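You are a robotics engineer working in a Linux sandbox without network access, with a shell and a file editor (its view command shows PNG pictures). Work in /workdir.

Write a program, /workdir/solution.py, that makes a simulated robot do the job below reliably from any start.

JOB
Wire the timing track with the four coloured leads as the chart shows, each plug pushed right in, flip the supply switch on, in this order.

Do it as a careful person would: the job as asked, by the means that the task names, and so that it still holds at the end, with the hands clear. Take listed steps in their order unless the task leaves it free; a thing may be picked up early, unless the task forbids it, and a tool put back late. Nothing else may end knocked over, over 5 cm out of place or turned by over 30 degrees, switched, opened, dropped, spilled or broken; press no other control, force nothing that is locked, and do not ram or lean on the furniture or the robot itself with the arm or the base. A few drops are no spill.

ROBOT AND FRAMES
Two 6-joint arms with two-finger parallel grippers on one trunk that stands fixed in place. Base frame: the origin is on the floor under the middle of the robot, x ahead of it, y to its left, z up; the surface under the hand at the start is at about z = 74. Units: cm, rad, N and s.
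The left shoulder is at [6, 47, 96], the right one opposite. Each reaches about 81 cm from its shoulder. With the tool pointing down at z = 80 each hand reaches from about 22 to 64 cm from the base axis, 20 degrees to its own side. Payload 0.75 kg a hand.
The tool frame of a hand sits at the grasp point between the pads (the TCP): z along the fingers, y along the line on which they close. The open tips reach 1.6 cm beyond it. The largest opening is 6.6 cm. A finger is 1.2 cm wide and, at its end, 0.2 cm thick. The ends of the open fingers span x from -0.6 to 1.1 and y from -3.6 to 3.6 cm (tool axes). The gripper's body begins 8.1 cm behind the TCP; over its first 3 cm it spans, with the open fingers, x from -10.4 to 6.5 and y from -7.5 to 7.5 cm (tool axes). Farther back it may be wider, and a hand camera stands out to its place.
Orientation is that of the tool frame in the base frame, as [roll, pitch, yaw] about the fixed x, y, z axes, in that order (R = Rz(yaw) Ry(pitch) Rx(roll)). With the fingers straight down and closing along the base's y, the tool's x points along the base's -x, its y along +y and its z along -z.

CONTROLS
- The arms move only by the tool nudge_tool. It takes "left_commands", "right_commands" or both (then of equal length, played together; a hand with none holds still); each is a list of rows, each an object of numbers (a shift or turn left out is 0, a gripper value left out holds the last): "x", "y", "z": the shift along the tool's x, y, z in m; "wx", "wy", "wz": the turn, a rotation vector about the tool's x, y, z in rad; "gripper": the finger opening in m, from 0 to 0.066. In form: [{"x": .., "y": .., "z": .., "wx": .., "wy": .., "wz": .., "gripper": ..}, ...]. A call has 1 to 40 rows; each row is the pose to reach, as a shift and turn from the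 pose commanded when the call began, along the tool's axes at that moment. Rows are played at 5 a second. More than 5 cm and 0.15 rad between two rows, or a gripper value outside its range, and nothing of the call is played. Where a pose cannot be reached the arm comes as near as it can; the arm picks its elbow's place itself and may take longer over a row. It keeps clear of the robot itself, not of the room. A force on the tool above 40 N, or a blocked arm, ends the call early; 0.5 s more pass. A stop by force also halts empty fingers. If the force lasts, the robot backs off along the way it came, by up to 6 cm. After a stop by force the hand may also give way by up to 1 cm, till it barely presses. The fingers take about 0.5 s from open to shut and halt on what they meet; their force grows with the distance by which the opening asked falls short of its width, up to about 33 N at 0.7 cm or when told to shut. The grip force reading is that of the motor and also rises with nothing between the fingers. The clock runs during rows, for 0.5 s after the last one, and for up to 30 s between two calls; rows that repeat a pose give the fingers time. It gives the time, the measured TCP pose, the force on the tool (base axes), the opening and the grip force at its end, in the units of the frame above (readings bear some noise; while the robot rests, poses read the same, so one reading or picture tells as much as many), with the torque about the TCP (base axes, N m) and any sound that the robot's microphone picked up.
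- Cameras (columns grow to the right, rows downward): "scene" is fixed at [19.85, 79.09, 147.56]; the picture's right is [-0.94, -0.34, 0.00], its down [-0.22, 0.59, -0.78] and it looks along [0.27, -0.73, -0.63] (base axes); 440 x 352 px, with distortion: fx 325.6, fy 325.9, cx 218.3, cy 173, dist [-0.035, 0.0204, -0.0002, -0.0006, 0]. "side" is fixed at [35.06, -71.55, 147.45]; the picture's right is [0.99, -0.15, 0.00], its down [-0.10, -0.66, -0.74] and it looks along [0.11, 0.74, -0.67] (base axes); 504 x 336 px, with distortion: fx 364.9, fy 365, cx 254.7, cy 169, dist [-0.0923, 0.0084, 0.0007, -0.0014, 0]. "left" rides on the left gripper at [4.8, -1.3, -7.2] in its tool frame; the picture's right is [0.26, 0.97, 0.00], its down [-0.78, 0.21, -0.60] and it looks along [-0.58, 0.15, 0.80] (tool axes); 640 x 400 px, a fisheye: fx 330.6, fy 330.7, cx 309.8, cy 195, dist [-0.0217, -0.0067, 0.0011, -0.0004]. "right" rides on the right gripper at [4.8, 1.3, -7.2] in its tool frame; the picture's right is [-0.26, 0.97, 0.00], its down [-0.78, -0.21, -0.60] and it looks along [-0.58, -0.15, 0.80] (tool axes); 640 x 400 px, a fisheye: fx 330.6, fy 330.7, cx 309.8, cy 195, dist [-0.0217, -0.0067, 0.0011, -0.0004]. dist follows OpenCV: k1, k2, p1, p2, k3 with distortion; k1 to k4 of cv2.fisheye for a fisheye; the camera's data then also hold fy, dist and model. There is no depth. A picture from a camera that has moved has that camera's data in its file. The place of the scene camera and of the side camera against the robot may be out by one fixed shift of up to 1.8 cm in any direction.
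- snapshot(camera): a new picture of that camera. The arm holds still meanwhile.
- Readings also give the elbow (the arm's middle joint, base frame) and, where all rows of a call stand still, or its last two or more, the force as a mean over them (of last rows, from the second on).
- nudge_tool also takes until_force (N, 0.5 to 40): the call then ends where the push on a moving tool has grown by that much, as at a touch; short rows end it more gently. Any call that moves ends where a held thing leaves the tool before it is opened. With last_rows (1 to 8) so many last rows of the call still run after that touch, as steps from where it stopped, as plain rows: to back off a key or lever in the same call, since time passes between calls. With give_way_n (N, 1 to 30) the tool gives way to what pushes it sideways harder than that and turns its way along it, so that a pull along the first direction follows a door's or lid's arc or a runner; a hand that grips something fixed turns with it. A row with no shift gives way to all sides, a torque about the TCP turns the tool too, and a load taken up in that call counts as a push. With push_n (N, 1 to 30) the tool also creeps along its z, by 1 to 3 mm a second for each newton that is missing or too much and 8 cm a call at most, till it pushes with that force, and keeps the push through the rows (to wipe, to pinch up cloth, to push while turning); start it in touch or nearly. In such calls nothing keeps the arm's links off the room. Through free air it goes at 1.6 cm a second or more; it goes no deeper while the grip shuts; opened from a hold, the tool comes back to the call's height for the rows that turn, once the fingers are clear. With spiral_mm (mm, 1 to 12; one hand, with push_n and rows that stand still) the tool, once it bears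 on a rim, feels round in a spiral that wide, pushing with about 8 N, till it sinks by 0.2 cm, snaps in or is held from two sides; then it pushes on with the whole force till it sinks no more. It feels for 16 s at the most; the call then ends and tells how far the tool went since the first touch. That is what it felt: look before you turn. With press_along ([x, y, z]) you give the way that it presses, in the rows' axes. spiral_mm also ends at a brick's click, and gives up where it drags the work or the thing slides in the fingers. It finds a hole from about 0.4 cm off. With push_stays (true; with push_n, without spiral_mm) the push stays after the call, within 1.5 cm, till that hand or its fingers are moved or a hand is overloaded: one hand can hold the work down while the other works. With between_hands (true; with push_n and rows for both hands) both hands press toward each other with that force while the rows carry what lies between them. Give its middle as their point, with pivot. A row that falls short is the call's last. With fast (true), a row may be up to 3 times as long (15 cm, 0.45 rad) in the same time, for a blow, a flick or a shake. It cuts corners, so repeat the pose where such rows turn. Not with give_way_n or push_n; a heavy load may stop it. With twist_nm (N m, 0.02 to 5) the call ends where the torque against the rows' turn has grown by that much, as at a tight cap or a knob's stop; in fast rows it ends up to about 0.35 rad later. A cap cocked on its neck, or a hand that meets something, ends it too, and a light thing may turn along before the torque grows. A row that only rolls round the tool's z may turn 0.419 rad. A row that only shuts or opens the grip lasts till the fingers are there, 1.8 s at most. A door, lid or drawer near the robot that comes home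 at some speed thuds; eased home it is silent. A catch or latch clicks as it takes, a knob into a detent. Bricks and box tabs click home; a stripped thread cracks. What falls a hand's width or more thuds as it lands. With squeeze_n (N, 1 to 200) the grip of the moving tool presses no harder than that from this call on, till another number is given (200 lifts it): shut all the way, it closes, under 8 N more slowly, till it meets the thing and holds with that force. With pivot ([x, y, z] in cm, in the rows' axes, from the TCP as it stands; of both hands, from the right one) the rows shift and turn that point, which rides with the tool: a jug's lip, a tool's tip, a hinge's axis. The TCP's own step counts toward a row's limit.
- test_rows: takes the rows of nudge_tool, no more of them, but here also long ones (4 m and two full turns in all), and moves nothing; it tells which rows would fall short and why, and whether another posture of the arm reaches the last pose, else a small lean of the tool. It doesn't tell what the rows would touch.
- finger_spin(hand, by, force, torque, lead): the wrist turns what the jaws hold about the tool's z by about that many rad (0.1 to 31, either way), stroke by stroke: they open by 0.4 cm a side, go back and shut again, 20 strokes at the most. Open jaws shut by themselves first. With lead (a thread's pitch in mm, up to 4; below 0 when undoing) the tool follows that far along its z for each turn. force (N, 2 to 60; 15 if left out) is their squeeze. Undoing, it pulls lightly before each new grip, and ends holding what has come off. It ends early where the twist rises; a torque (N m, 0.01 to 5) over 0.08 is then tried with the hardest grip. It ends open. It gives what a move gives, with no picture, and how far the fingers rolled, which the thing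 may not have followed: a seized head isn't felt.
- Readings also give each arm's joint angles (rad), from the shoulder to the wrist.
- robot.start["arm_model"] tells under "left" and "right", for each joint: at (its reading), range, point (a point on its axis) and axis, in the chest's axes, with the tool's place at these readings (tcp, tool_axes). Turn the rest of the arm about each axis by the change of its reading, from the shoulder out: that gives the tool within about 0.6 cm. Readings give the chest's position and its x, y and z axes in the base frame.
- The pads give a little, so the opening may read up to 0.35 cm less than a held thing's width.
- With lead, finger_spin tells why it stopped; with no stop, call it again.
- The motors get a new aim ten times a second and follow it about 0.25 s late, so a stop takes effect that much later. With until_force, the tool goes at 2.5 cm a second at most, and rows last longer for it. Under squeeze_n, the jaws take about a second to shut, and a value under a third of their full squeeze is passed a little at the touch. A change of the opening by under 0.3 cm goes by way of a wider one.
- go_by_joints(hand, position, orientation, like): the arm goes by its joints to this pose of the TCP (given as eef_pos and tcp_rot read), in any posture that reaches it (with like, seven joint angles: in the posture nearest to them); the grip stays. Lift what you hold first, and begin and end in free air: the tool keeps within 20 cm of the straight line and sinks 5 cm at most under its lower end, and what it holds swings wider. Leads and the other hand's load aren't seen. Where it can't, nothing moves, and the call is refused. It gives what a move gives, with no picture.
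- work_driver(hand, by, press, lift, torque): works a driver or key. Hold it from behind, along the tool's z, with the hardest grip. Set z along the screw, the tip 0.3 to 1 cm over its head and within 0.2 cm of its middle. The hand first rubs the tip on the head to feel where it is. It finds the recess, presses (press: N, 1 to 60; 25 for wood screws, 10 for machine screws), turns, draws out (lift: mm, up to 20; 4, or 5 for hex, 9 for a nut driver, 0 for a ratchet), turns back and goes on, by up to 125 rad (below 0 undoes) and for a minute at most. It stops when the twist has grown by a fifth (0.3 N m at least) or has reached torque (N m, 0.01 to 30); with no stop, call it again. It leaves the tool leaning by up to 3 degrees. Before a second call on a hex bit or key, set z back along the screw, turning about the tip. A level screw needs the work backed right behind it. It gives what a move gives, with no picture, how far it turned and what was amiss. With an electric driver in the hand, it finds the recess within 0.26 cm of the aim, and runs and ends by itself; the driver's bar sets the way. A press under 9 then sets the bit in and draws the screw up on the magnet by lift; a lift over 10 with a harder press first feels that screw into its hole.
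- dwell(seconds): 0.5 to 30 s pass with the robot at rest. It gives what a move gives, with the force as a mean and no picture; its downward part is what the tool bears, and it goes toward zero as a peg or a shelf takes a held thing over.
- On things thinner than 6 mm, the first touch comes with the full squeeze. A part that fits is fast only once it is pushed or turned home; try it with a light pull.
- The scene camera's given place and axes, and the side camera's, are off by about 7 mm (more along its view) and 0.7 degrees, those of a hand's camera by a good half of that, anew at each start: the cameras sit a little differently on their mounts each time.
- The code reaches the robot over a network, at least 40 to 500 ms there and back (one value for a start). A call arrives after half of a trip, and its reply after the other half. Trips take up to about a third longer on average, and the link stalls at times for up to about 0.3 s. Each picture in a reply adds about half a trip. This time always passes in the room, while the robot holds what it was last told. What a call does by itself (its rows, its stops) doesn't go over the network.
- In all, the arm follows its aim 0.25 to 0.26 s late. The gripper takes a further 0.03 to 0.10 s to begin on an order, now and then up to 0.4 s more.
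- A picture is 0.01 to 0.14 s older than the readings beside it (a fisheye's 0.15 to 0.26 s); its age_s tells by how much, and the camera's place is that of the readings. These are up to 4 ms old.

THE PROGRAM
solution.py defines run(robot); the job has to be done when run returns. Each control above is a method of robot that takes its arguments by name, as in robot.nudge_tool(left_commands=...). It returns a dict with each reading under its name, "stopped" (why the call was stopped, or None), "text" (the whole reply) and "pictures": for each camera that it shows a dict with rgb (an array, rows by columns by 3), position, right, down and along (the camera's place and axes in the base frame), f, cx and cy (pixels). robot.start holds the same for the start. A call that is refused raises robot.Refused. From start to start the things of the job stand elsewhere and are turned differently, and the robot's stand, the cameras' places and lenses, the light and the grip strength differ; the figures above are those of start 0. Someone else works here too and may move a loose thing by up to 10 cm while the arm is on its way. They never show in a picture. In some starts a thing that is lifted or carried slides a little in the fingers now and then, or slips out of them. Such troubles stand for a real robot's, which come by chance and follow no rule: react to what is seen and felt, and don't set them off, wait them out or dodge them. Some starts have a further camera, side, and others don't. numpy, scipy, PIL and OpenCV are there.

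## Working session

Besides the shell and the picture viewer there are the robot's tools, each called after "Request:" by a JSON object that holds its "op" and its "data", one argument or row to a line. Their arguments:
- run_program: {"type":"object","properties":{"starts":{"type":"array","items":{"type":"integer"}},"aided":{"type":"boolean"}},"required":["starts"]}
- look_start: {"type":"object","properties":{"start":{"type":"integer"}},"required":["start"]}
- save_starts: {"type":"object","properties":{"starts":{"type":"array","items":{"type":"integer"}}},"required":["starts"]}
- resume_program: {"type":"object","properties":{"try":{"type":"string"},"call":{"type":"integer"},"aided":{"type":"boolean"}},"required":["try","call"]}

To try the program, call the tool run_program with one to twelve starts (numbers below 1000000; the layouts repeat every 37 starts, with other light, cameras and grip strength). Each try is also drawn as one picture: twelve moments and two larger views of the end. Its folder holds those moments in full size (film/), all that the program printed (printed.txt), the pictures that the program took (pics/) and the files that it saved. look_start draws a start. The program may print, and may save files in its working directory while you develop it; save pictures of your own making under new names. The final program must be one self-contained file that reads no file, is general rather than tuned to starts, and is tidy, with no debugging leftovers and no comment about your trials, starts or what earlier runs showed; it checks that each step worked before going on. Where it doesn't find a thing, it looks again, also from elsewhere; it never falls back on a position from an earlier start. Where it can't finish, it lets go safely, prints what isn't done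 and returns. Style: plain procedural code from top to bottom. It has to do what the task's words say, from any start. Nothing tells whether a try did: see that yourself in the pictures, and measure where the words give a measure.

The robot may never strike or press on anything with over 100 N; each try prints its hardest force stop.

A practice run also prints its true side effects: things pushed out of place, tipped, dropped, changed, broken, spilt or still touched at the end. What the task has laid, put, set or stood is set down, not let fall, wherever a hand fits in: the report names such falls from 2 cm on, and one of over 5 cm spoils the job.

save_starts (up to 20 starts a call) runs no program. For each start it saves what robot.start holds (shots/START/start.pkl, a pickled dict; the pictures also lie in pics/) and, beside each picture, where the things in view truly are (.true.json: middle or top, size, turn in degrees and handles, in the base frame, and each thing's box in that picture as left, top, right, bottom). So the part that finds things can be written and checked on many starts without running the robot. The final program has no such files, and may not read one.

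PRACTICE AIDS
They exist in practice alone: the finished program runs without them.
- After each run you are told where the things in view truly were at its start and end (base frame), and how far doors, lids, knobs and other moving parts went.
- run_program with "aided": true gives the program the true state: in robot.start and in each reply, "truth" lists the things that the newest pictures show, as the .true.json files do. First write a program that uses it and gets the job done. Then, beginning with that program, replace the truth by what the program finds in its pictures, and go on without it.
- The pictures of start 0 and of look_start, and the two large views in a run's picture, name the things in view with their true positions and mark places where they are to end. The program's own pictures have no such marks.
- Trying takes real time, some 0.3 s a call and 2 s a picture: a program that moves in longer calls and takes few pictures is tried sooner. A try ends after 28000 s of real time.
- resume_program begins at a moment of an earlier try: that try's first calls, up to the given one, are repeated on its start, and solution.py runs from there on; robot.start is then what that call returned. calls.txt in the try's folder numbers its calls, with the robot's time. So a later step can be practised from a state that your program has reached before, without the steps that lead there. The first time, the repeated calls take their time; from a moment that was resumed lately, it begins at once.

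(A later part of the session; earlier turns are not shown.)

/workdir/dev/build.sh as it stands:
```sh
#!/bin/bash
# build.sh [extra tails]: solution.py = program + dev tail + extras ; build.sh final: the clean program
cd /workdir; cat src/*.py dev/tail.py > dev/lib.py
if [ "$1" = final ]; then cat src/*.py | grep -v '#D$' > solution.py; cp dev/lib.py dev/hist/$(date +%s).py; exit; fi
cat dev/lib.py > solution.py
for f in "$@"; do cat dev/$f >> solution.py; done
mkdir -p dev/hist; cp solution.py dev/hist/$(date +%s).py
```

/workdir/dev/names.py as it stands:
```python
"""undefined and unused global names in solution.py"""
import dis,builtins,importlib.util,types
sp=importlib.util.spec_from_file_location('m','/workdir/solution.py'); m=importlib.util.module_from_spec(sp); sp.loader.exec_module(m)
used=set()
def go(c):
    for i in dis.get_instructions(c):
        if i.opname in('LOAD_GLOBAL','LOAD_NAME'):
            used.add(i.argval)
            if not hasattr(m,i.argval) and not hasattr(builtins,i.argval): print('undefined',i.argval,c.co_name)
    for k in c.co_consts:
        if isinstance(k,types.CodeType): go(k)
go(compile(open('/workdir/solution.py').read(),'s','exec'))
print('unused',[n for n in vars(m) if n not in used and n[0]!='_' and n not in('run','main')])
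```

Request:
{"op": "run_program", "data": {
  "starts": [264,304,282,279,278,306,287,303,323,293,758,327]
}}

```text
start 264: the program ran to its end; ended at 35 s after 27 calls; force stops 0; side effects: none; picture: runs/045_start264/film.png
truly, at the start (base frame, cm): yellow lead middle [21.9, -5.8, 74.2]; yellow plug middle [24.1, 18.9, 74.6], turned -15.0 degrees; yellow plug middle [21.2, -30.7, 74.6], turned -7.0 degrees; black lead middle [27.5, 6.3, 74.2]; black plug middle [27.4, 31.0, 74.6], turned 0.0 degrees; black plug middle [25.9, -18.3, 74.6], turned -12.0 degrees; red lead middle [36.1, -1.8, 74.2]; red plug middle [36.2, 23.4, 74.6], turned 0.0 degrees; red plug middle [35.9, -27.1, 74.6], turned 0.0 degrees; green lead middle [42.7, 2.0, 74.2]; green plug middle [42.0, 27.2, 74.6], turned 2.0 degrees; green plug middle [43.5, -23.3, 74.6], turned 2.0 degrees; supply switch middle [54.1, -13.0, 81.5], turned to -12.0 degrees (shut -12.0, open 12.0)
truly, at the end (base frame, cm): yellow lead middle [21.9, -5.8, 74.2]; yellow plug middle [24.1, 18.9, 74.6], turned -15.0 degrees; yellow plug middle [21.2, -30.7, 74.6], turned -7.0 degrees; black lead middle [27.5, 6.3, 74.2]; black plug middle [27.4, 31.0, 74.6], turned 0.0 degrees; black plug middle [25.9, -18.3, 74.6], turned -12.0 degrees; red lead middle [36.1, -1.8, 74.2]; red plug middle [36.2, 23.4, 74.6], turned 0.0 degrees; red plug middle [35.9, -27.1, 74.6], turned 0.0 degrees; green lead middle [42.7, 2.0, 74.2]; green plug middle [42.0, 27.2, 74.6], turned 2.0 degrees; green plug middle [43.5, -23.3, 74.6], turned 2.0 degrees; supply switch middle [54.1, -13.0, 81.5], turned to -12.0 degrees (shut -12.0, open 12.0); playmat middle [53.5, -43.3, 76.0], its own corners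 [[46.8, -34.4, 74.5], [45.1, -51.7, 74.5], [57.9, -49.3, 74.5], [58.8, -34.4, 74.5]], 27% lying open; mat tray middle [53.5, -43.5, 75.7], turned -90.0 degrees
truly, parts that move: supply switch turns from -12 (shut) to 12 (open) degrees: -12 at the start, -12 to -12 on the way, -12 at the end
g:1/START b:DC IN/DC OUT r:2/FINISH y:3/SPLIT calls 5 cpu 1.2

start 304: the program ran to its end; ended at 39 s after 27 calls; force stops 0; side effects: none; picture: runs/045_start304/film.png
truly, at the start (base frame, cm): yellow lead middle [21.6, -1.7, 74.2]; yellow plug middle [21.7, 23.5, 74.6], turned 0.0 degrees; yellow plug middle [21.5, -27.0, 74.6], turned 0.0 degrees; black lead middle [26.7, -3.4, 74.2]; black plug middle [27.1, 21.6, 74.6], turned -1.0 degrees; black plug middle [26.3, -28.5, 74.6], turned -1.0 degrees; red lead middle [45.5, -8.8, 74.2]; red plug middle [45.2, 16.4, 74.6], turned 1.0 degrees; red plug middle [45.7, -34.1, 74.6], turned 1.0 degrees; green lead middle [35.7, 4.0, 74.2]; green plug middle [32.6, 29.0, 74.6], turned 7.0 degrees; green plug middle [38.9, -21.1, 74.6], turned 7.0 degrees; supply switch middle [54.1, -18.0, 81.5], turned to -12.0 degrees (shut -12.0, open 12.0)
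truly, at the end (base frame, cm): yellow lead middle [21.6, -1.7, 74.2]; yellow plug middle [21.7, 23.5, 74.6], turned 0.0 degrees; yellow plug middle [21.5, -27.0, 74.6], turned 0.0 degrees; black lead middle [26.7, -3.4, 74.2]; black plug middle [27.1, 21.6, 74.6], turned -1.0 degrees; black plug middle [26.3, -28.5, 74.6], turned -1.0 degrees; red lead middle [45.5, -8.8, 74.2]; red plug middle [45.2, 16.4, 74.6], turned 1.0 degrees; red plug middle [45.7, -34.1, 74.6], turned 1.0 degrees; green lead middle [35.7, 4.0, 74.2]; green plug middle [32.6, 29.0, 74.6], turned 7.0 degrees; green plug middle [38.9, -21.1, 74.6], turned 7.0 degrees; supply switch middle [54.1, -18.0, 81.5], turned to -12.0 degrees (shut -12.0, open 12.0); playmat middle [53.5, -48.3, 76.0], its own corners [[46.8, -39.4, 74.5], [45.2, -56.7, 74.5], [57.9, -54.3, 74.5], [58.9, -39.4, 74.5]], 27% lying open
truly, parts that move: supply switch turns from -12 (shut) to 12 (open) degrees: -12 at the start, -12 to -12 on the way, -12 at the end
g:1/START b:DC IN/DC OUT r:2/FINISH y:3/SPLIT calls 5 cpu 1.2

start 282: the program ran to its end; ended at 37 s after 29 calls; force stops 0; side effects: none; picture: runs/045_start282/film.png
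truly, at the start (base frame, cm): yellow lead middle [27.0, -18.1, 74.4]; yellow plug middle [24.7, 6.5, 74.6], turned 7.0 degrees; yellow plug middle [30.5, -42.7, 74.6], turned 9.0 degrees; black lead middle [26.2, -5.5, 74.3]; black plug middle [27.0, 19.3, 74.6], turned 1.0 degrees; black plug middle [26.3, -30.2, 74.6], turned 11.0 degrees; red lead middle [46.3, -2.8, 74.2]; red plug middle [48.5, 22.4, 74.6], turned -5.0 degrees; red plug middle [44.0, -27.9, 74.6], turned -5.0 degrees; green lead middle [40.4, -11.7, 74.2]; green plug middle [37.2, 13.3, 74.6], turned 7.0 degrees; green plug middle [43.6, -36.8, 74.6], turned 7.0 degrees; supply switch middle [54.1, -23.0, 81.5], turned to -12.0 degrees (shut -12.0, open 12.0); playmat middle [53.5, -53.3, 76.0], its own corners [[46.8, -44.4, 74.5], [45.1, -61.7, 74.5], [57.9, -59.3, 74.5], [58.8, -44.4, 74.5]], 27% lying open; mat tray middle [53.5, -53.5, 75.7], turned -90.0 degrees
truly, at the end (base frame, cm): yellow lead middle [27.0, -18.1, 74.4]; yellow plug middle [24.7, 6.5, 74.6], turned 7.0 degrees; yellow plug middle [30.5, -42.7, 74.6], turned 9.0 degrees; black lead middle [26.2, -5.5, 74.3]; black plug middle [27.0, 19.3, 74.6], turned 1.0 degrees; black plug middle [26.3, -30.2, 74.6], turned 11.0 degrees; red lead middle [46.3, -2.8, 74.2]; red plug middle [48.5, 22.4, 74.6], turned -5.0 degrees; red plug middle [44.0, -27.9, 74.6], turned -5.0 degrees; green lead middle [40.4, -11.7, 74.2]; green plug middle [37.2, 13.3, 74.6], turned 7.0 degrees; green plug middle [43.6, -36.8, 74.6], turned 7.0 degrees; supply switch middle [54.1, -23.0, 81.5], turned to -12.0 degrees (shut -12.0, open 12.0); playmat middle [53.5, -53.3, 76.0], its own corners [[46.8, -44.4, 74.5], [45.1, -61.7, 74.5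], [57.9, -59.3, 74.5], [58.8, -44.4, 74.5]], 27% lying open; mat tray middle [53.5, -53.5, 75.7], turned -90.0 degrees
truly, parts that move: supply switch turns from -12 (shut) to 12 (open) degrees: -12 at the start, -12 to -12 on the way, -12 at the end
g:1/START b:DC IN/DC OUT r:2/FINISH y:3/SPLIT calls 7 cpu 1.7

start 279: the program ran to its end; ended at 36 s after 25 calls; force stops 0; side effects: none; picture: runs/045_start279/film.png
truly, at the start (base frame, cm): yellow lead middle [27.2, -1.1, 74.2]; yellow plug middle [23.9, 24.0, 74.6], turned 7.0 degrees; yellow plug middle [30.4, -26.1, 74.6], turned 7.0 degrees; black lead middle [41.1, -1.5, 74.3]; black plug middle [43.5, 23.3, 74.7], turned -10.0 degrees; black plug middle [38.2, -26.4, 74.6], turned -7.0 degrees; red lead middle [44.9, 9.6, 74.2]; red plug middle [43.5, 34.5, 74.6], turned 2.0 degrees; red plug middle [45.3, -15.4, 74.6], turned -2.0 degrees; green lead middle [42.8, 15.3, 74.8]; green plug middle [49.0, 39.3, 74.6], turned -19.0 degrees; green plug middle [39.3, -9.4, 74.6], turned -10.0 degrees; supply switch middle [54.1, -13.0, 81.5], turned to -12.0 degrees (shut -12.0, open 12.0)
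truly, at the end (base frame, cm): yellow lead middle [27.2, -1.1, 74.2]; yellow plug middle [23.9, 24.0, 74.6], turned 7.0 degrees; yellow plug middle [30.4, -26.1, 74.6], turned 7.0 degrees; black lead middle [41.1, -1.5, 74.3]; black plug middle [43.5, 23.3, 74.7], turned -10.0 degrees; black plug middle [38.2, -26.4, 74.6], turned -7.0 degrees; red lead middle [44.9, 9.6, 74.2]; red plug middle [43.5, 34.5, 74.6], turned 2.0 degrees; red plug middle [45.3, -15.4, 74.6], turned -2.0 degrees; green lead middle [42.8, 15.3, 74.8]; green plug middle [49.0, 39.3, 74.6], turned -19.0 degrees; green plug middle [39.3, -9.4, 74.6], turned -10.0 degrees; supply switch middle [54.1, -13.0, 81.5], turned to -12.0 degrees (shut -12.0, open 12.0); playmat middle [53.5, -43.3, 76.0], its own corners [[46.8, -34.4, 74.5], [45.1, -51.7, 74.5], [57.9, -49.3, 74.5], [58.8, -34.4, 74.5]], 27% lying open
truly, parts that move: supply switch turns from -12 (shut) to 12 (open) degrees: -12 at the start, -12 to -12 on the way, -12 at the end
g:1/START b:DC IN/DC OUT r:2/FINISH y:3/SPLIT calls 3 cpu 0.6

start 278: the program ran to its end; ended at 35 s after 27 calls; force stops 0; side effects: none; picture: runs/045_start278/film.png
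truly, at the start (base frame, cm): yellow lead middle [27.7, 1.8, 74.2]; yellow plug middle [26.3, 27.0, 74.6], turned 3.0 degrees; yellow plug middle [29.1, -23.4, 74.6], turned 3.0 degrees; black lead middle [37.8, 16.7, 74.2]; black plug middle [40.0, 41.7, 74.6], turned -5.0 degrees; black plug middle [35.7, -8.2, 74.6], turned -5.0 degrees; red lead middle [48.7, 2.7, 74.2]; red plug middle [55.9, 26.5, 74.6], turned -34.0 degrees; red plug middle [47.8, -22.4, 74.6], turned -1.0 degrees; green lead middle [49.2, 14.1, 74.3]; green plug middle [45.3, 38.5, 74.6], turned -6.0 degrees; green plug middle [52.1, -10.3, 74.6], turned -9.0 degrees; supply switch middle [59.1, -8.0, 81.5], turned to -12.0 degrees (shut -12.0, open 12.0)
truly, at the end (base frame, cm): yellow lead middle [27.7, 1.8, 74.2]; yellow plug middle [26.3, 27.0, 74.6], turned 3.0 degrees; yellow plug middle [29.1, -23.4, 74.6], turned 3.0 degrees; black lead middle [37.8, 16.7, 74.2]; black plug middle [40.0, 41.7, 74.6], turned -5.0 degrees; black plug middle [35.7, -8.2, 74.6], turned -5.0 degrees; red lead middle [48.7, 2.7, 74.2]; red plug middle [55.9, 26.5, 74.6], turned -34.0 degrees; red plug middle [47.8, -22.4, 74.6], turned -1.0 degrees; green lead middle [49.2, 14.1, 74.3]; green plug middle [45.3, 38.5, 74.6], turned -6.0 degrees; green plug middle [52.1, -10.3, 74.6], turned -9.0 degrees; supply switch middle [59.1, -8.0, 81.5], turned to -12.0 degrees (shut -12.0, open 12.0); playmat middle [58.5, -38.3, 76.0], its own corners [[51.8, -29.4, 74.5], [50.2, -46.7, 74.5], [62.9, -44.3, 74.5], [63.9, -29.4, 74.5]], 27% lying open
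truly, parts that move: supply switch turns from -12 (shut) to 12 (open) degrees: -12 at the start, -12 to -12 on the way, -12 at the end
g:1/START b:DC IN/DC OUT r:2/FINISH y:3/SPLIT calls 3 cpu 0.6

start 306: the program ran to its end; ended at 37 s after 27 calls; force stops 0; side effects: none; picture: runs/045_start306/film.png
truly, at the start (base frame, cm): yellow lead middle [29.0, 4.7, 74.2]; yellow plug middle [28.6, 29.9, 74.6], turned 1.0 degrees; yellow plug middle [29.5, -20.6, 74.6], turned 1.0 degrees; black lead middle [36.4, 14.5, 74.3]; black plug middle [30.9, 38.9, 74.6], turned 11.0 degrees; black plug middle [41.1, -10.1, 74.6], turned 12.0 degrees; red lead middle [36.8, 2.9, 74.2]; red plug middle [39.7, 28.0, 74.6], turned -6.0 degrees; red plug middle [33.9, -22.2, 74.6], turned -7.0 degrees; green lead middle [49.2, 13.0, 74.2]; green plug middle [53.0, 38.0, 74.6], turned -9.0 degrees; green plug middle [45.4, -12.0, 74.6], turned -9.0 degrees; supply switch middle [59.1, -13.0, 81.5], turned to -12.0 degrees (shut -12.0, open 12.0)
truly, at the end (base frame, cm): yellow lead middle [29.0, 4.7, 74.2]; yellow plug middle [28.6, 29.9, 74.6], turned 1.0 degrees; yellow plug middle [29.5, -20.6, 74.6], turned 1.0 degrees; black lead middle [36.4, 14.5, 74.3]; black plug middle [30.9, 38.9, 74.6], turned 11.0 degrees; black plug middle [41.1, -10.1, 74.6], turned 12.0 degrees; red lead middle [36.8, 2.9, 74.2]; red plug middle [39.7, 28.0, 74.6], turned -6.0 degrees; red plug middle [33.9, -22.2, 74.6], turned -7.0 degrees; green lead middle [49.2, 13.0, 74.2]; green plug middle [53.0, 38.0, 74.6], turned -9.0 degrees; green plug middle [45.4, -12.0, 74.6], turned -9.0 degrees; supply switch middle [59.1, -13.0, 81.5], turned to -12.0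 degrees (shut -12.0, open 12.0); playmat middle [58.5, -43.3, 76.0], its own corners [[51.8, -34.4, 74.5], [50.1, -51.7, 74.5], [62.9, -49.3, 74.5], [63.8, -34.4, 74.5]], 27% lying open; mat tray middle [58.5, -43.5, 75.7], turned -90.0 degrees
truly, parts that move: supply switch turns from -12 (shut) to 12 (open) degrees: -12 at the start, -12 to -12 on the way, -12 at the end
g:1/START b:DC IN/DC OUT r:2/FINISH y:3/SPLIT calls 3 cpu 0.7

start 287: the program ran to its end; ended at 45 s after 27 calls; force stops 0; side effects: none; picture: runs/045_start287/film.png
truly, at the start (base frame, cm): yellow lead middle [32.3, -6.3, 74.2]; yellow plug middle [26.1, 18.2, 74.6], turned 14.0 degrees; yellow plug middle [38.4, -30.8, 74.6], turned 14.0 degrees; black lead middle [38.8, 14.8, 74.3]; black plug middle [36.8, 39.7, 74.6], turned 5.0 degrees; black plug middle [40.9, -10.2, 74.6], turned 4.0 degrees; red lead middle [30.9, -3.8, 74.3]; red plug middle [35.6, 21.1, 74.6], turned -10.0 degrees; red plug middle [26.0, -28.6, 74.6], turned -9.0 degrees; green lead middle [42.6, 5.1, 74.2]; green plug middle [45.8, 30.1, 74.6], turned -7.0 degrees; green plug middle [39.5, -20.0, 74.6], turned -7.0 degrees; supply switch middle [54.1, -13.0, 81.5], turned to -12.0 degrees (shut -12.0, open 12.0)
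truly, at the end (base frame, cm): yellow lead middle [32.3, -6.3, 74.2]; yellow plug middle [26.1, 18.2, 74.6], turned 14.0 degrees; yellow plug middle [38.4, -30.8, 74.6], turned 14.0 degrees; black lead middle [38.8, 14.8, 74.3]; black plug middle [36.8, 39.7, 74.6], turned 5.0 degrees; black plug middle [40.9, -10.2, 74.6], turned 4.0 degrees; red lead middle [30.9, -3.8, 74.3]; red plug middle [35.6, 21.1, 74.6], turned -10.0 degrees; red plug middle [26.0, -28.6, 74.6], turned -9.0 degrees; green lead middle [42.6, 5.1, 74.2]; green plug middle [45.8, 30.1, 74.6], turned -7.0 degrees; green plug middle [39.5, -20.0, 74.6], turned -7.0 degrees; supply switch middle [54.1, -13.0, 81.5], turned to -12.0 degrees (shut -12.0, open 12.0); playmat middle [53.5, -43.3, 76.0], its own corners [[46.8, -34.4, 74.5], [45.1, -51.7, 74.5], [57.9, -49.3, 74.5], [58.8, -34.4, 74.5]], 27% lying open
truly, parts that move: supply switch turns from -12 (shut) to 12 (open) degrees: -12 at the start, -12 to -12 on the way, -12 at the end
g:1/START b:DC IN/DC OUT r:2/FINISH y:3/SPLIT calls 5 cpu 1.2

start 303: the program ran to its end; ended at 42 s after 27 calls; force stops 0; side effects: none; picture: runs/045_start303/film.png
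truly, at the start (base frame, cm): yellow lead middle [29.6, 15.0, 74.3]; yellow plug middle [34.0, 39.9, 74.6], turned -12.0 degrees; yellow plug middle [24.4, -9.7, 74.6], turned -22.0 degrees; black lead middle [25.6, -1.1, 74.2]; black plug middle [22.4, 23.3, 74.6], turned 2.0 degrees; black plug middle [28.9, -25.5, 74.6], turned 2.0 degrees; red lead middle [40.0, -2.1, 74.2]; red plug middle [44.4, 22.7, 74.6], turned -9.0 degrees; red plug middle [35.7, -27.0, 74.6], turned -10.0 degrees; green lead middle [38.7, 5.6, 74.9]; green plug middle [34.3, 30.4, 74.6], turned 10.0 degrees; green plug middle [43.8, -19.1, 74.6], turned -166.0 degrees; supply switch middle [54.1, -13.0, 81.5], turned to -12.0 degrees (shut -12.0, open 12.0)
truly, at the end (base frame, cm): yellow lead middle [29.6, 15.0, 74.3]; yellow plug middle [34.0, 39.9, 74.6], turned -12.0 degrees; yellow plug middle [24.4, -9.7, 74.6], turned -22.0 degrees; black lead middle [25.6, -1.1, 74.2]; black plug middle [22.4, 23.3, 74.6], turned 2.0 degrees; black plug middle [28.9, -25.5, 74.6], turned 2.0 degrees; red lead middle [40.0, -2.1, 74.2]; red plug middle [44.4, 22.7, 74.6], turned -9.0 degrees; red plug middle [35.7, -27.0, 74.6], turned -10.0 degrees; green lead middle [38.7, 5.6, 74.9]; green plug middle [34.3, 30.4, 74.6], turned 10.0 degrees; green plug middle [43.8, -19.1, 74.6], turned -166.0 degrees; supply switch middle [54.1, -13.0, 81.5], turned to -12.0 degrees (shut -12.0, open 12.0); playmat middle [53.5, -43.3, 76.0], its own corners [[46.8, -34.4, 74.5], [45.1, -51.7, 74.5], [57.9, -49.3, 74.5], [58.8, -34.4, 74.5]], 27% lying open
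truly, parts that move: supply switch turns from -12 (shut) to 12 (open) degrees: -12 at the start, -12 to -12 on the way, -12 at the end
g:1/START b:DC IN/DC OUT r:2/FINISH y:3/SPLIT calls 3 cpu 0.7

start 323: the program ran to its end; ended at 42 s after 27 calls; force stops 0; side effects: none; picture: runs/045_start323/film.png
truly, at the start (base frame, cm): yellow lead middle [23.1, 11.1, 74.2]; yellow plug middle [23.9, 36.3, 74.6], turned -2.0 degrees; yellow plug middle [22.3, -14.1, 74.6], turned -2.0 degrees; black lead middle [37.9, 13.1, 74.2]; black plug middle [32.3, 37.0, 74.6], turned 7.0 degrees; black plug middle [41.3, -10.9, 74.6], turned -3.0 degrees; red lead middle [39.5, -6.0, 74.3]; red plug middle [44.4, 18.6, 74.6], turned -29.0 degrees; red plug middle [39.8, -31.3, 74.6], turned 3.0 degrees; green lead middle [47.8, 4.2, 74.2]; green plug middle [49.9, 29.4, 74.6], turned -5.0 degrees; green plug middle [45.9, -20.9, 74.6], turned -5.0 degrees; supply switch middle [54.1, -13.0, 81.5], turned to -12.0 degrees (shut -12.0, open 12.0); playmat middle [53.5, -43.3, 76.0], its own corners [[46.8, -34.4, 74.5], [45.1, -51.7, 74.5], [57.9, -49.3, 74.5], [58.8, -34.4, 74.5]], 27% lying open; mat tray middle [53.5, -43.5, 75.7], turned -90.0 degrees
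truly, at the end (base frame, cm): yellow lead middle [23.1, 11.1, 74.2]; yellow plug middle [23.9, 36.3, 74.6], turned -2.0 degrees; yellow plug middle [22.3, -14.1, 74.6], turned -2.0 degrees; black lead middle [37.9, 13.1, 74.2]; black plug middle [32.3, 37.0, 74.6], turned 7.0 degrees; black plug middle [41.3, -10.9, 74.6], turned -3.0 degrees; red lead middle [39.5, -6.0, 74.3]; red plug middle [44.4, 18.6, 74.6], turned -29.0 degrees; red plug middle [39.8, -31.3, 74.6], turned 3.0 degrees; green lead middle [47.8, 4.2, 74.2]; green plug middle [49.9, 29.4, 74.6], turned -5.0 degrees; green plug middle [45.9, -20.9, 74.6], turned -5.0 degrees; supply switch middle [54.1, -13.0, 81.5], turned to -12.0 degrees (shut -12.0, open 12.0); playmat middle [53.5, -43.3, 76.0], its own corners [[46.8, -34.4, 74.5], [45.1, -51.7, 74.5], [57.9, -49.3, 74.5], [58.8, -34.4, 74.5]], 27% lying open
truly, parts that move: supply switch turns from -12 (shut) to 12 (open) degrees: -12 at the start, -12 to -12 on the way, -12 at the end
g:1/START b:DC IN/DC OUT r:2/FINISH y:3/SPLIT calls 5 cpu 1.2

start 293: the program ran to its end; ended at 41 s after 29 calls; force stops 0; side effects: none; picture: runs/045_start293/film.png
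truly, at the start (base frame, cm): yellow lead middle [22.9, -1.5, 74.2]; yellow plug middle [21.9, 23.8, 74.6], turned 2.0 degrees; yellow plug middle [24.0, -26.7, 74.6], turned 2.0 degrees; black lead middle [25.6, 9.3, 74.2]; black plug middle [23.6, 34.2, 74.6], turned 4.0 degrees; black plug middle [27.5, -15.6, 74.6], turned 4.0 degrees; red lead middle [44.4, -2.5, 74.2]; red plug middle [44.7, 22.7, 74.6], turned -1.0 degrees; red plug middle [44.2, -27.8, 74.6], turned -1.0 degrees; green lead middle [47.8, 11.6, 74.2]; green plug middle [48.4, 36.9, 74.6], turned -2.0 degrees; green plug middle [47.1, -13.6, 74.6], turned -2.0 degrees; supply switch middle [54.1, -13.0, 81.5], turned to -12.0 degrees (shut -12.0, open 12.0)
truly, at the end (base frame, cm): yellow lead middle [22.9, -1.5, 74.2]; yellow plug middle [21.9, 23.8, 74.6], turned 2.0 degrees; yellow plug middle [24.0, -26.7, 74.6], turned 2.0 degrees; black lead middle [25.6, 9.3, 74.2]; black plug middle [23.6, 34.2, 74.6], turned 4.0 degrees; black plug middle [27.5, -15.6, 74.6], turned 4.0 degrees; red lead middle [44.4, -2.5, 74.2]; red plug middle [44.7, 22.7, 74.6], turned -1.0 degrees; red plug middle [44.2, -27.8, 74.6], turned -1.0 degrees; green lead middle [47.8, 11.6, 74.2]; green plug middle [48.4, 36.9, 74.6], turned -2.0 degrees; green plug middle [47.1, -13.6, 74.6], turned -2.0 degrees; supply switch middle [54.1, -13.0, 81.5], turned to -12.0 degrees (shut -12.0, open 12.0); playmat middle [53.5, -43.3, 76.0], its own corners [[46.8, -34.4, 74.5], [45.1, -51.7, 74.5], [57.9, -49.3, 74.5], [58.8, -34.4, 74.5]], 27% lying open
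truly, parts that move: supply switch turns from -12 (shut) to 12 (open) degrees: -12 at the start, -12 to -12 on the way, -12 at the end
g:1/START b:DC IN/DC OUT r:2/FINISH y:3/SPLIT calls 7 cpu 0.7

start 758: the program ran to its end; ended at 36 s after 27 calls; force stops 0; side effects: none; picture: runs/045_start758/film.png
truly, at the start (base frame, cm): yellow lead middle [25.9, -7.6, 74.2]; yellow plug middle [25.0, 17.7, 74.6], turned 2.0 degrees; yellow plug middle [26.8, -32.8, 74.6], turned 2.0 degrees; black lead middle [34.9, 12.7, 74.2]; black plug middle [33.5, 37.7, 74.6], turned 3.0 degrees; black plug middle [36.3, -12.2, 74.6], turned 3.0 degrees; red lead middle [41.7, -2.3, 74.2]; red plug middle [42.7, 22.9, 74.6], turned -4.0 degrees; red plug middle [40.9, -27.4, 74.6], turned -2.0 degrees; green lead middle [46.6, 12.2, 74.2]; green plug middle [46.2, 37.3, 74.6], turned -5.0 degrees; green plug middle [45.9, -12.8, 74.6], turned -9.0 degrees; supply switch middle [54.1, -13.0, 81.5], turned to -12.0 degrees (shut -12.0, open 12.0)
truly, at the end (base frame, cm): yellow lead middle [25.9, -7.6, 74.2]; yellow plug middle [25.0, 17.7, 74.6], turned 2.0 degrees; yellow plug middle [26.8, -32.8, 74.6], turned 2.0 degrees; black lead middle [34.9, 12.7, 74.2]; black plug middle [33.5, 37.7, 74.6], turned 3.0 degrees; black plug middle [36.3, -12.2, 74.6], turned 3.0 degrees; red lead middle [41.7, -2.3, 74.2]; red plug middle [42.7, 22.9, 74.6], turned -4.0 degrees; red plug middle [40.9, -27.4, 74.6], turned -2.0 degrees; green lead middle [46.6, 12.2, 74.2]; green plug middle [46.2, 37.3, 74.6], turned -5.0 degrees; green plug middle [45.9, -12.8, 74.6], turned -9.0 degrees; supply switch middle [54.1, -13.0, 81.5], turned to -12.0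 degrees (shut -12.0, open 12.0); playmat middle [53.5, -43.3, 76.0], its own corners [[46.8, -34.4, 74.5], [45.1, -51.7, 74.5], [57.9, -49.3, 74.5], [58.8, -34.4, 74.5]], 27% lying open
truly, parts that move: supply switch turns from -12 (shut) to 12 (open) degrees: -12 at the start, -12 to -12 on the way, -12 at the end
g:1/START b:DC IN/DC OUT r:2/FINISH y:3/SPLIT calls 5 cpu 1.2

start 327: the program ran to its end; ended at 32 s after 25 calls; force stops 0; side effects: none; picture: runs/045_start327/film.png
truly, at the start (base frame, cm): yellow lead middle [21.6, -0.9, 74.2]; yellow plug middle [21.9, 24.3, 74.6], turned -1.0 degrees; yellow plug middle [21.2, -26.2, 74.6], turned -1.0 degrees; black lead middle [38.0, 11.4, 74.2]; black plug middle [32.0, 35.7, 74.6], turned 14.0 degrees; black plug middle [44.1, -12.9, 74.6], turned 14.0 degrees; red lead middle [28.7, -2.7, 74.2]; red plug middle [27.4, 22.5, 74.6], turned 3.0 degrees; red plug middle [30.1, -27.9, 74.6], turned 3.0 degrees; green lead middle [37.1, 8.3, 74.2]; green plug middle [35.9, 33.5, 74.6], turned 3.0 degrees; green plug middle [38.2, -16.9, 74.6], turned 3.0 degrees; supply switch middle [54.1, -13.0, 81.5], turned to -12.0 degrees (shut -12.0, open 12.0)
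truly, at the end (base frame, cm): yellow lead middle [21.6, -0.9, 74.2]; yellow plug middle [21.9, 24.3, 74.6], turned -1.0 degrees; yellow plug middle [21.2, -26.2, 74.6], turned -1.0 degrees; black lead middle [38.0, 11.4, 74.2]; black plug middle [32.0, 35.7, 74.6], turned 14.0 degrees; black plug middle [44.1, -12.9, 74.6], turned 14.0 degrees; red lead middle [28.7, -2.7, 74.2]; red plug middle [27.4, 22.5, 74.6], turned 3.0 degrees; red plug middle [30.1, -27.9, 74.6], turned 3.0 degrees; green lead middle [37.1, 8.3, 74.2]; green plug middle [35.9, 33.5, 74.6], turned 3.0 degrees; green plug middle [38.2, -16.9, 74.6], turned 3.0 degrees; supply switch middle [54.1, -13.0, 81.5], turned to -12.0 degrees (shut -12.0, open 12.0); playmat middle [53.5, -43.3, 76.0], its own corners [[46.8, -34.4, 74.5], [45.1, -51.7, 74.5], [57.9, -49.3, 74.5], [58.8, -34.4, 74.5]], 27% lying open; mat tray middle [53.5, -43.5, 75.7], turned -90.0 degrees
truly, parts that move: supply switch turns from -12 (shut) to 12 (open) degrees: -12 at the start, -12 to -12 on the way, -12 at the end
g:1/START b:DC IN/DC OUT r:2/FINISH y:3/SPLIT calls 3 cpu 0.6
```

```bash
cd /workdir; for d in runs/045_*; do echo -n "${d#runs/045_start}: "; grep VIEW $d/trace.txt | sed "s/.*VIEW//; s/[][' ]//g; s/START/A/; s/SPLIT/P/; s/FINISH/F/; s/,//g" | tr '\n' '|'; echo; done; cat runs/045_*/trace.txt | grep ' label ' | awk '{print $3, int($4*20)/20}' | sort | uniq -c | awk '{printf "%s:%s=%s  ",$2,$3,$1}'; echo; cat runs/045_*/trace.txt | grep ' label ' | awk '$4>0.8{printf "%.2f\n", $4-$6}' | sort -n | head -5 | tr '\n' ' '; grep -v ' mv ' runs/045_start293/trace.txt | sed -n 5,22p | cut -c1-150
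```

```text
264: 123PA|123FPA|123|123FPA|123FPA|
278: 123FPA|FPA|123FPA|FPA|2FPA|
279: 123FPA|FPA|123FPA|FPA|FPA|
282: FPA|FPA|123FPA|FPA|FPA|
287: 123P|123FP|123|123FPA|123FP|
293: 123FPA|123FPA|123|123FPA|123FPA|
303: 123FPA|123FPA|123|123FPA|123FPA|
304: 123FPA|123FPA|123|123FPA|123FPA|
306: 123FPA|123FPA|123|123FPA|123FP|
323: 123PA|123FPA|123|123FPA|123FPA|
327: 123FPA|FPA|123|123FPA|123FPA|
758: 123PA|123FPA|123|123FPA|123FPA|
1:0.25=2  1:0.3=1  1:0.45=1  1:0.9=3  1:0.95=63  2:0.25=4  2:0.3=7  2:0.45=1  2:0.85=1  2:0.9=2  2:0.95=64  3:0.15=1  3:0.2=1  3:0.25=3  3:0.3=2  3:0.5=1  3:0.65=1  3:0.7=1  3:0.9=2  3:0.95=64  DC:0=9  FINISH:0.25=1  FINISH:0.3=1  FINISH:0.35=1  FINISH:0.4=1  FINISH:0.5=3  FINISH:0.55=2  FINISH:0.65=2  FINISH:0.75=1  FINISH:0.8=1  FINISH:0.85=3  FINISH:0.9=29  FINISH:0.95=28  SPLIT:0.15=4  SPLIT:0.2=3  SPLIT:0.25=16  SPLIT:0.3=4  SPLIT:0.8=1  SPLIT:0.85=2  SPLIT:0.9=16  SPLIT:0.95=51  START:0.65=1  START:0.7=3  START:0.75=1  START:0.8=2  START:0.9=7  START:0.95=56  
-3.00 -3.00 0.00 0.00 0.00  16   loc 0 [] [0. 0. 0.] [0. 0. 0.]
 16 label START 0.97 FINISH 0.60
 16 label 1 0.98 3 0.82
 16 label SPLIT 0.96 START 0.62
 16 label 3 0.97 2 0.86
 16 label FINISH 0.96 DC IN 0.61
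 16 label 2 0.98 3 0.85
 19 CHART {'START': 'green', 'SPLIT': 'yellow', '1': 'green', '2': 'red', '3': 'yellow', 'DC IN': 'black', 'DC OUT': 'black', 'FINISH': 'red'}
 21   loc 0 [] [0. 0. 0.] [0. 0. 0.]
 21 label START 0.98 FINISH 0.60
 21 label 1 0.97 3 0.82
 21 label SPLIT 0.97 START 0.60
 21 label 3 0.97 2 0.85
 21 label FINISH 0.97 SPLIT 0.62
 21 label 2 0.97 3 0.85
 21 VIEW ['1', '2', '3', 'FINISH', 'SPLIT', 'START']
 23   loc 0 [] [0. 0. 0.] [0. 0. 0.]
 23 label START 0.97 FINISH 0.62
```

```bash
cd /workdir; cat runs/045_*/trace.txt | grep ' label ' | sed 's/DC /DC_/g' | awk '$3~/DC/{printf "%s ", $4}'; echo; cat runs/045_*/trace.txt | grep ' label ' | sed 's/DC /DC_/g' | awk '$4>0.8{printf "%.2f\n", $4-$6}' | sort -n | head -5 | tr '\n' ' '; echo; dev/tr 045_start293 11 19 mv | cut -c1-220; dev/build.sh; python3 dev/names.py; (cd dev; python3 /tmp/dry2.py | cut -c1-100; grep -c . /tmp/trace.txt; grep -v ' mv \| loc ' /tmp/trace.txt | cut -c1-140 | tail -5)
```

```text
0.26 0.21 0.23 0.27 0.24 0.24 0.22 0.24 0.27 
0.10 0.10 0.11 0.11 0.11 
 11 mv r 5 tip [-10.01 3.05 6.9] yaw 40 err [-0.02 0.05 -0.12] F [-6. -6. 2.] w 6.60 
 13 mv r 8 tip [-17.04 -1.36 30.] yaw 20 err [-0.08 -0.35 -0.05] F [0. -1. -5.] w 6.60 
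 14 mv r 0 tip [-17.06 -1.35 30.01] yaw 20 err [-0.1 -0.34 -0.03] F [4. 2. 2.] w 6.60 BY JOINTS 
 15 mv r 2 tip [-17.03 -1.22 29.95] yaw 20 err [-0.03 -0.21 -0.05] F [-6. -9. -5.] w 6.60 
 17 mv r 6 tip [-14.36 -20.63 29.01] yaw 15 err [-0.3 -0.11 0.12] F [9. 5. 2.] w 6.60 
 18 mv r 0 tip [-14.38 -20.63 29.01] yaw 15 err [-0.32 -0.11 0.12] F [1. 1. -1.] w 6.60 BY JOINTS 
 19 mv r 2 tip [-14.11 -20.5 28.88] yaw 15 err [-0.04 0.02 0.] F [-9. -1. -5.] w 6.60 
unused []
Stopped, as dev limit. Not done: plug a lead into START, plug a lead into SPLIT, plug a lead into 1,
936
659 plug green [-18.79  -2.2    0.59] ypr [-66.7  -0.1   2.4] 0.90 crowd 0.03
659 STEP START pull_clear left [-8.74 10.63  0.2 ] ypr [-58.9   0.    0. ] [0.3  0.   0.   2.   0.24] [-12.74  26.63   0.2 ] ypr [-58.9   0.
664 SETBACK the left hand is held back
668 END real 69 cpu 70 sim 0.00
668 state [ 55. -13.  74.   0.] [0. 0. 0. 0. 0. 0.] [0. 0. 0. 0. 0. 0.] [ 4.86 -1.33 -7.21] [ 4.85  1.33 -7.22]
```

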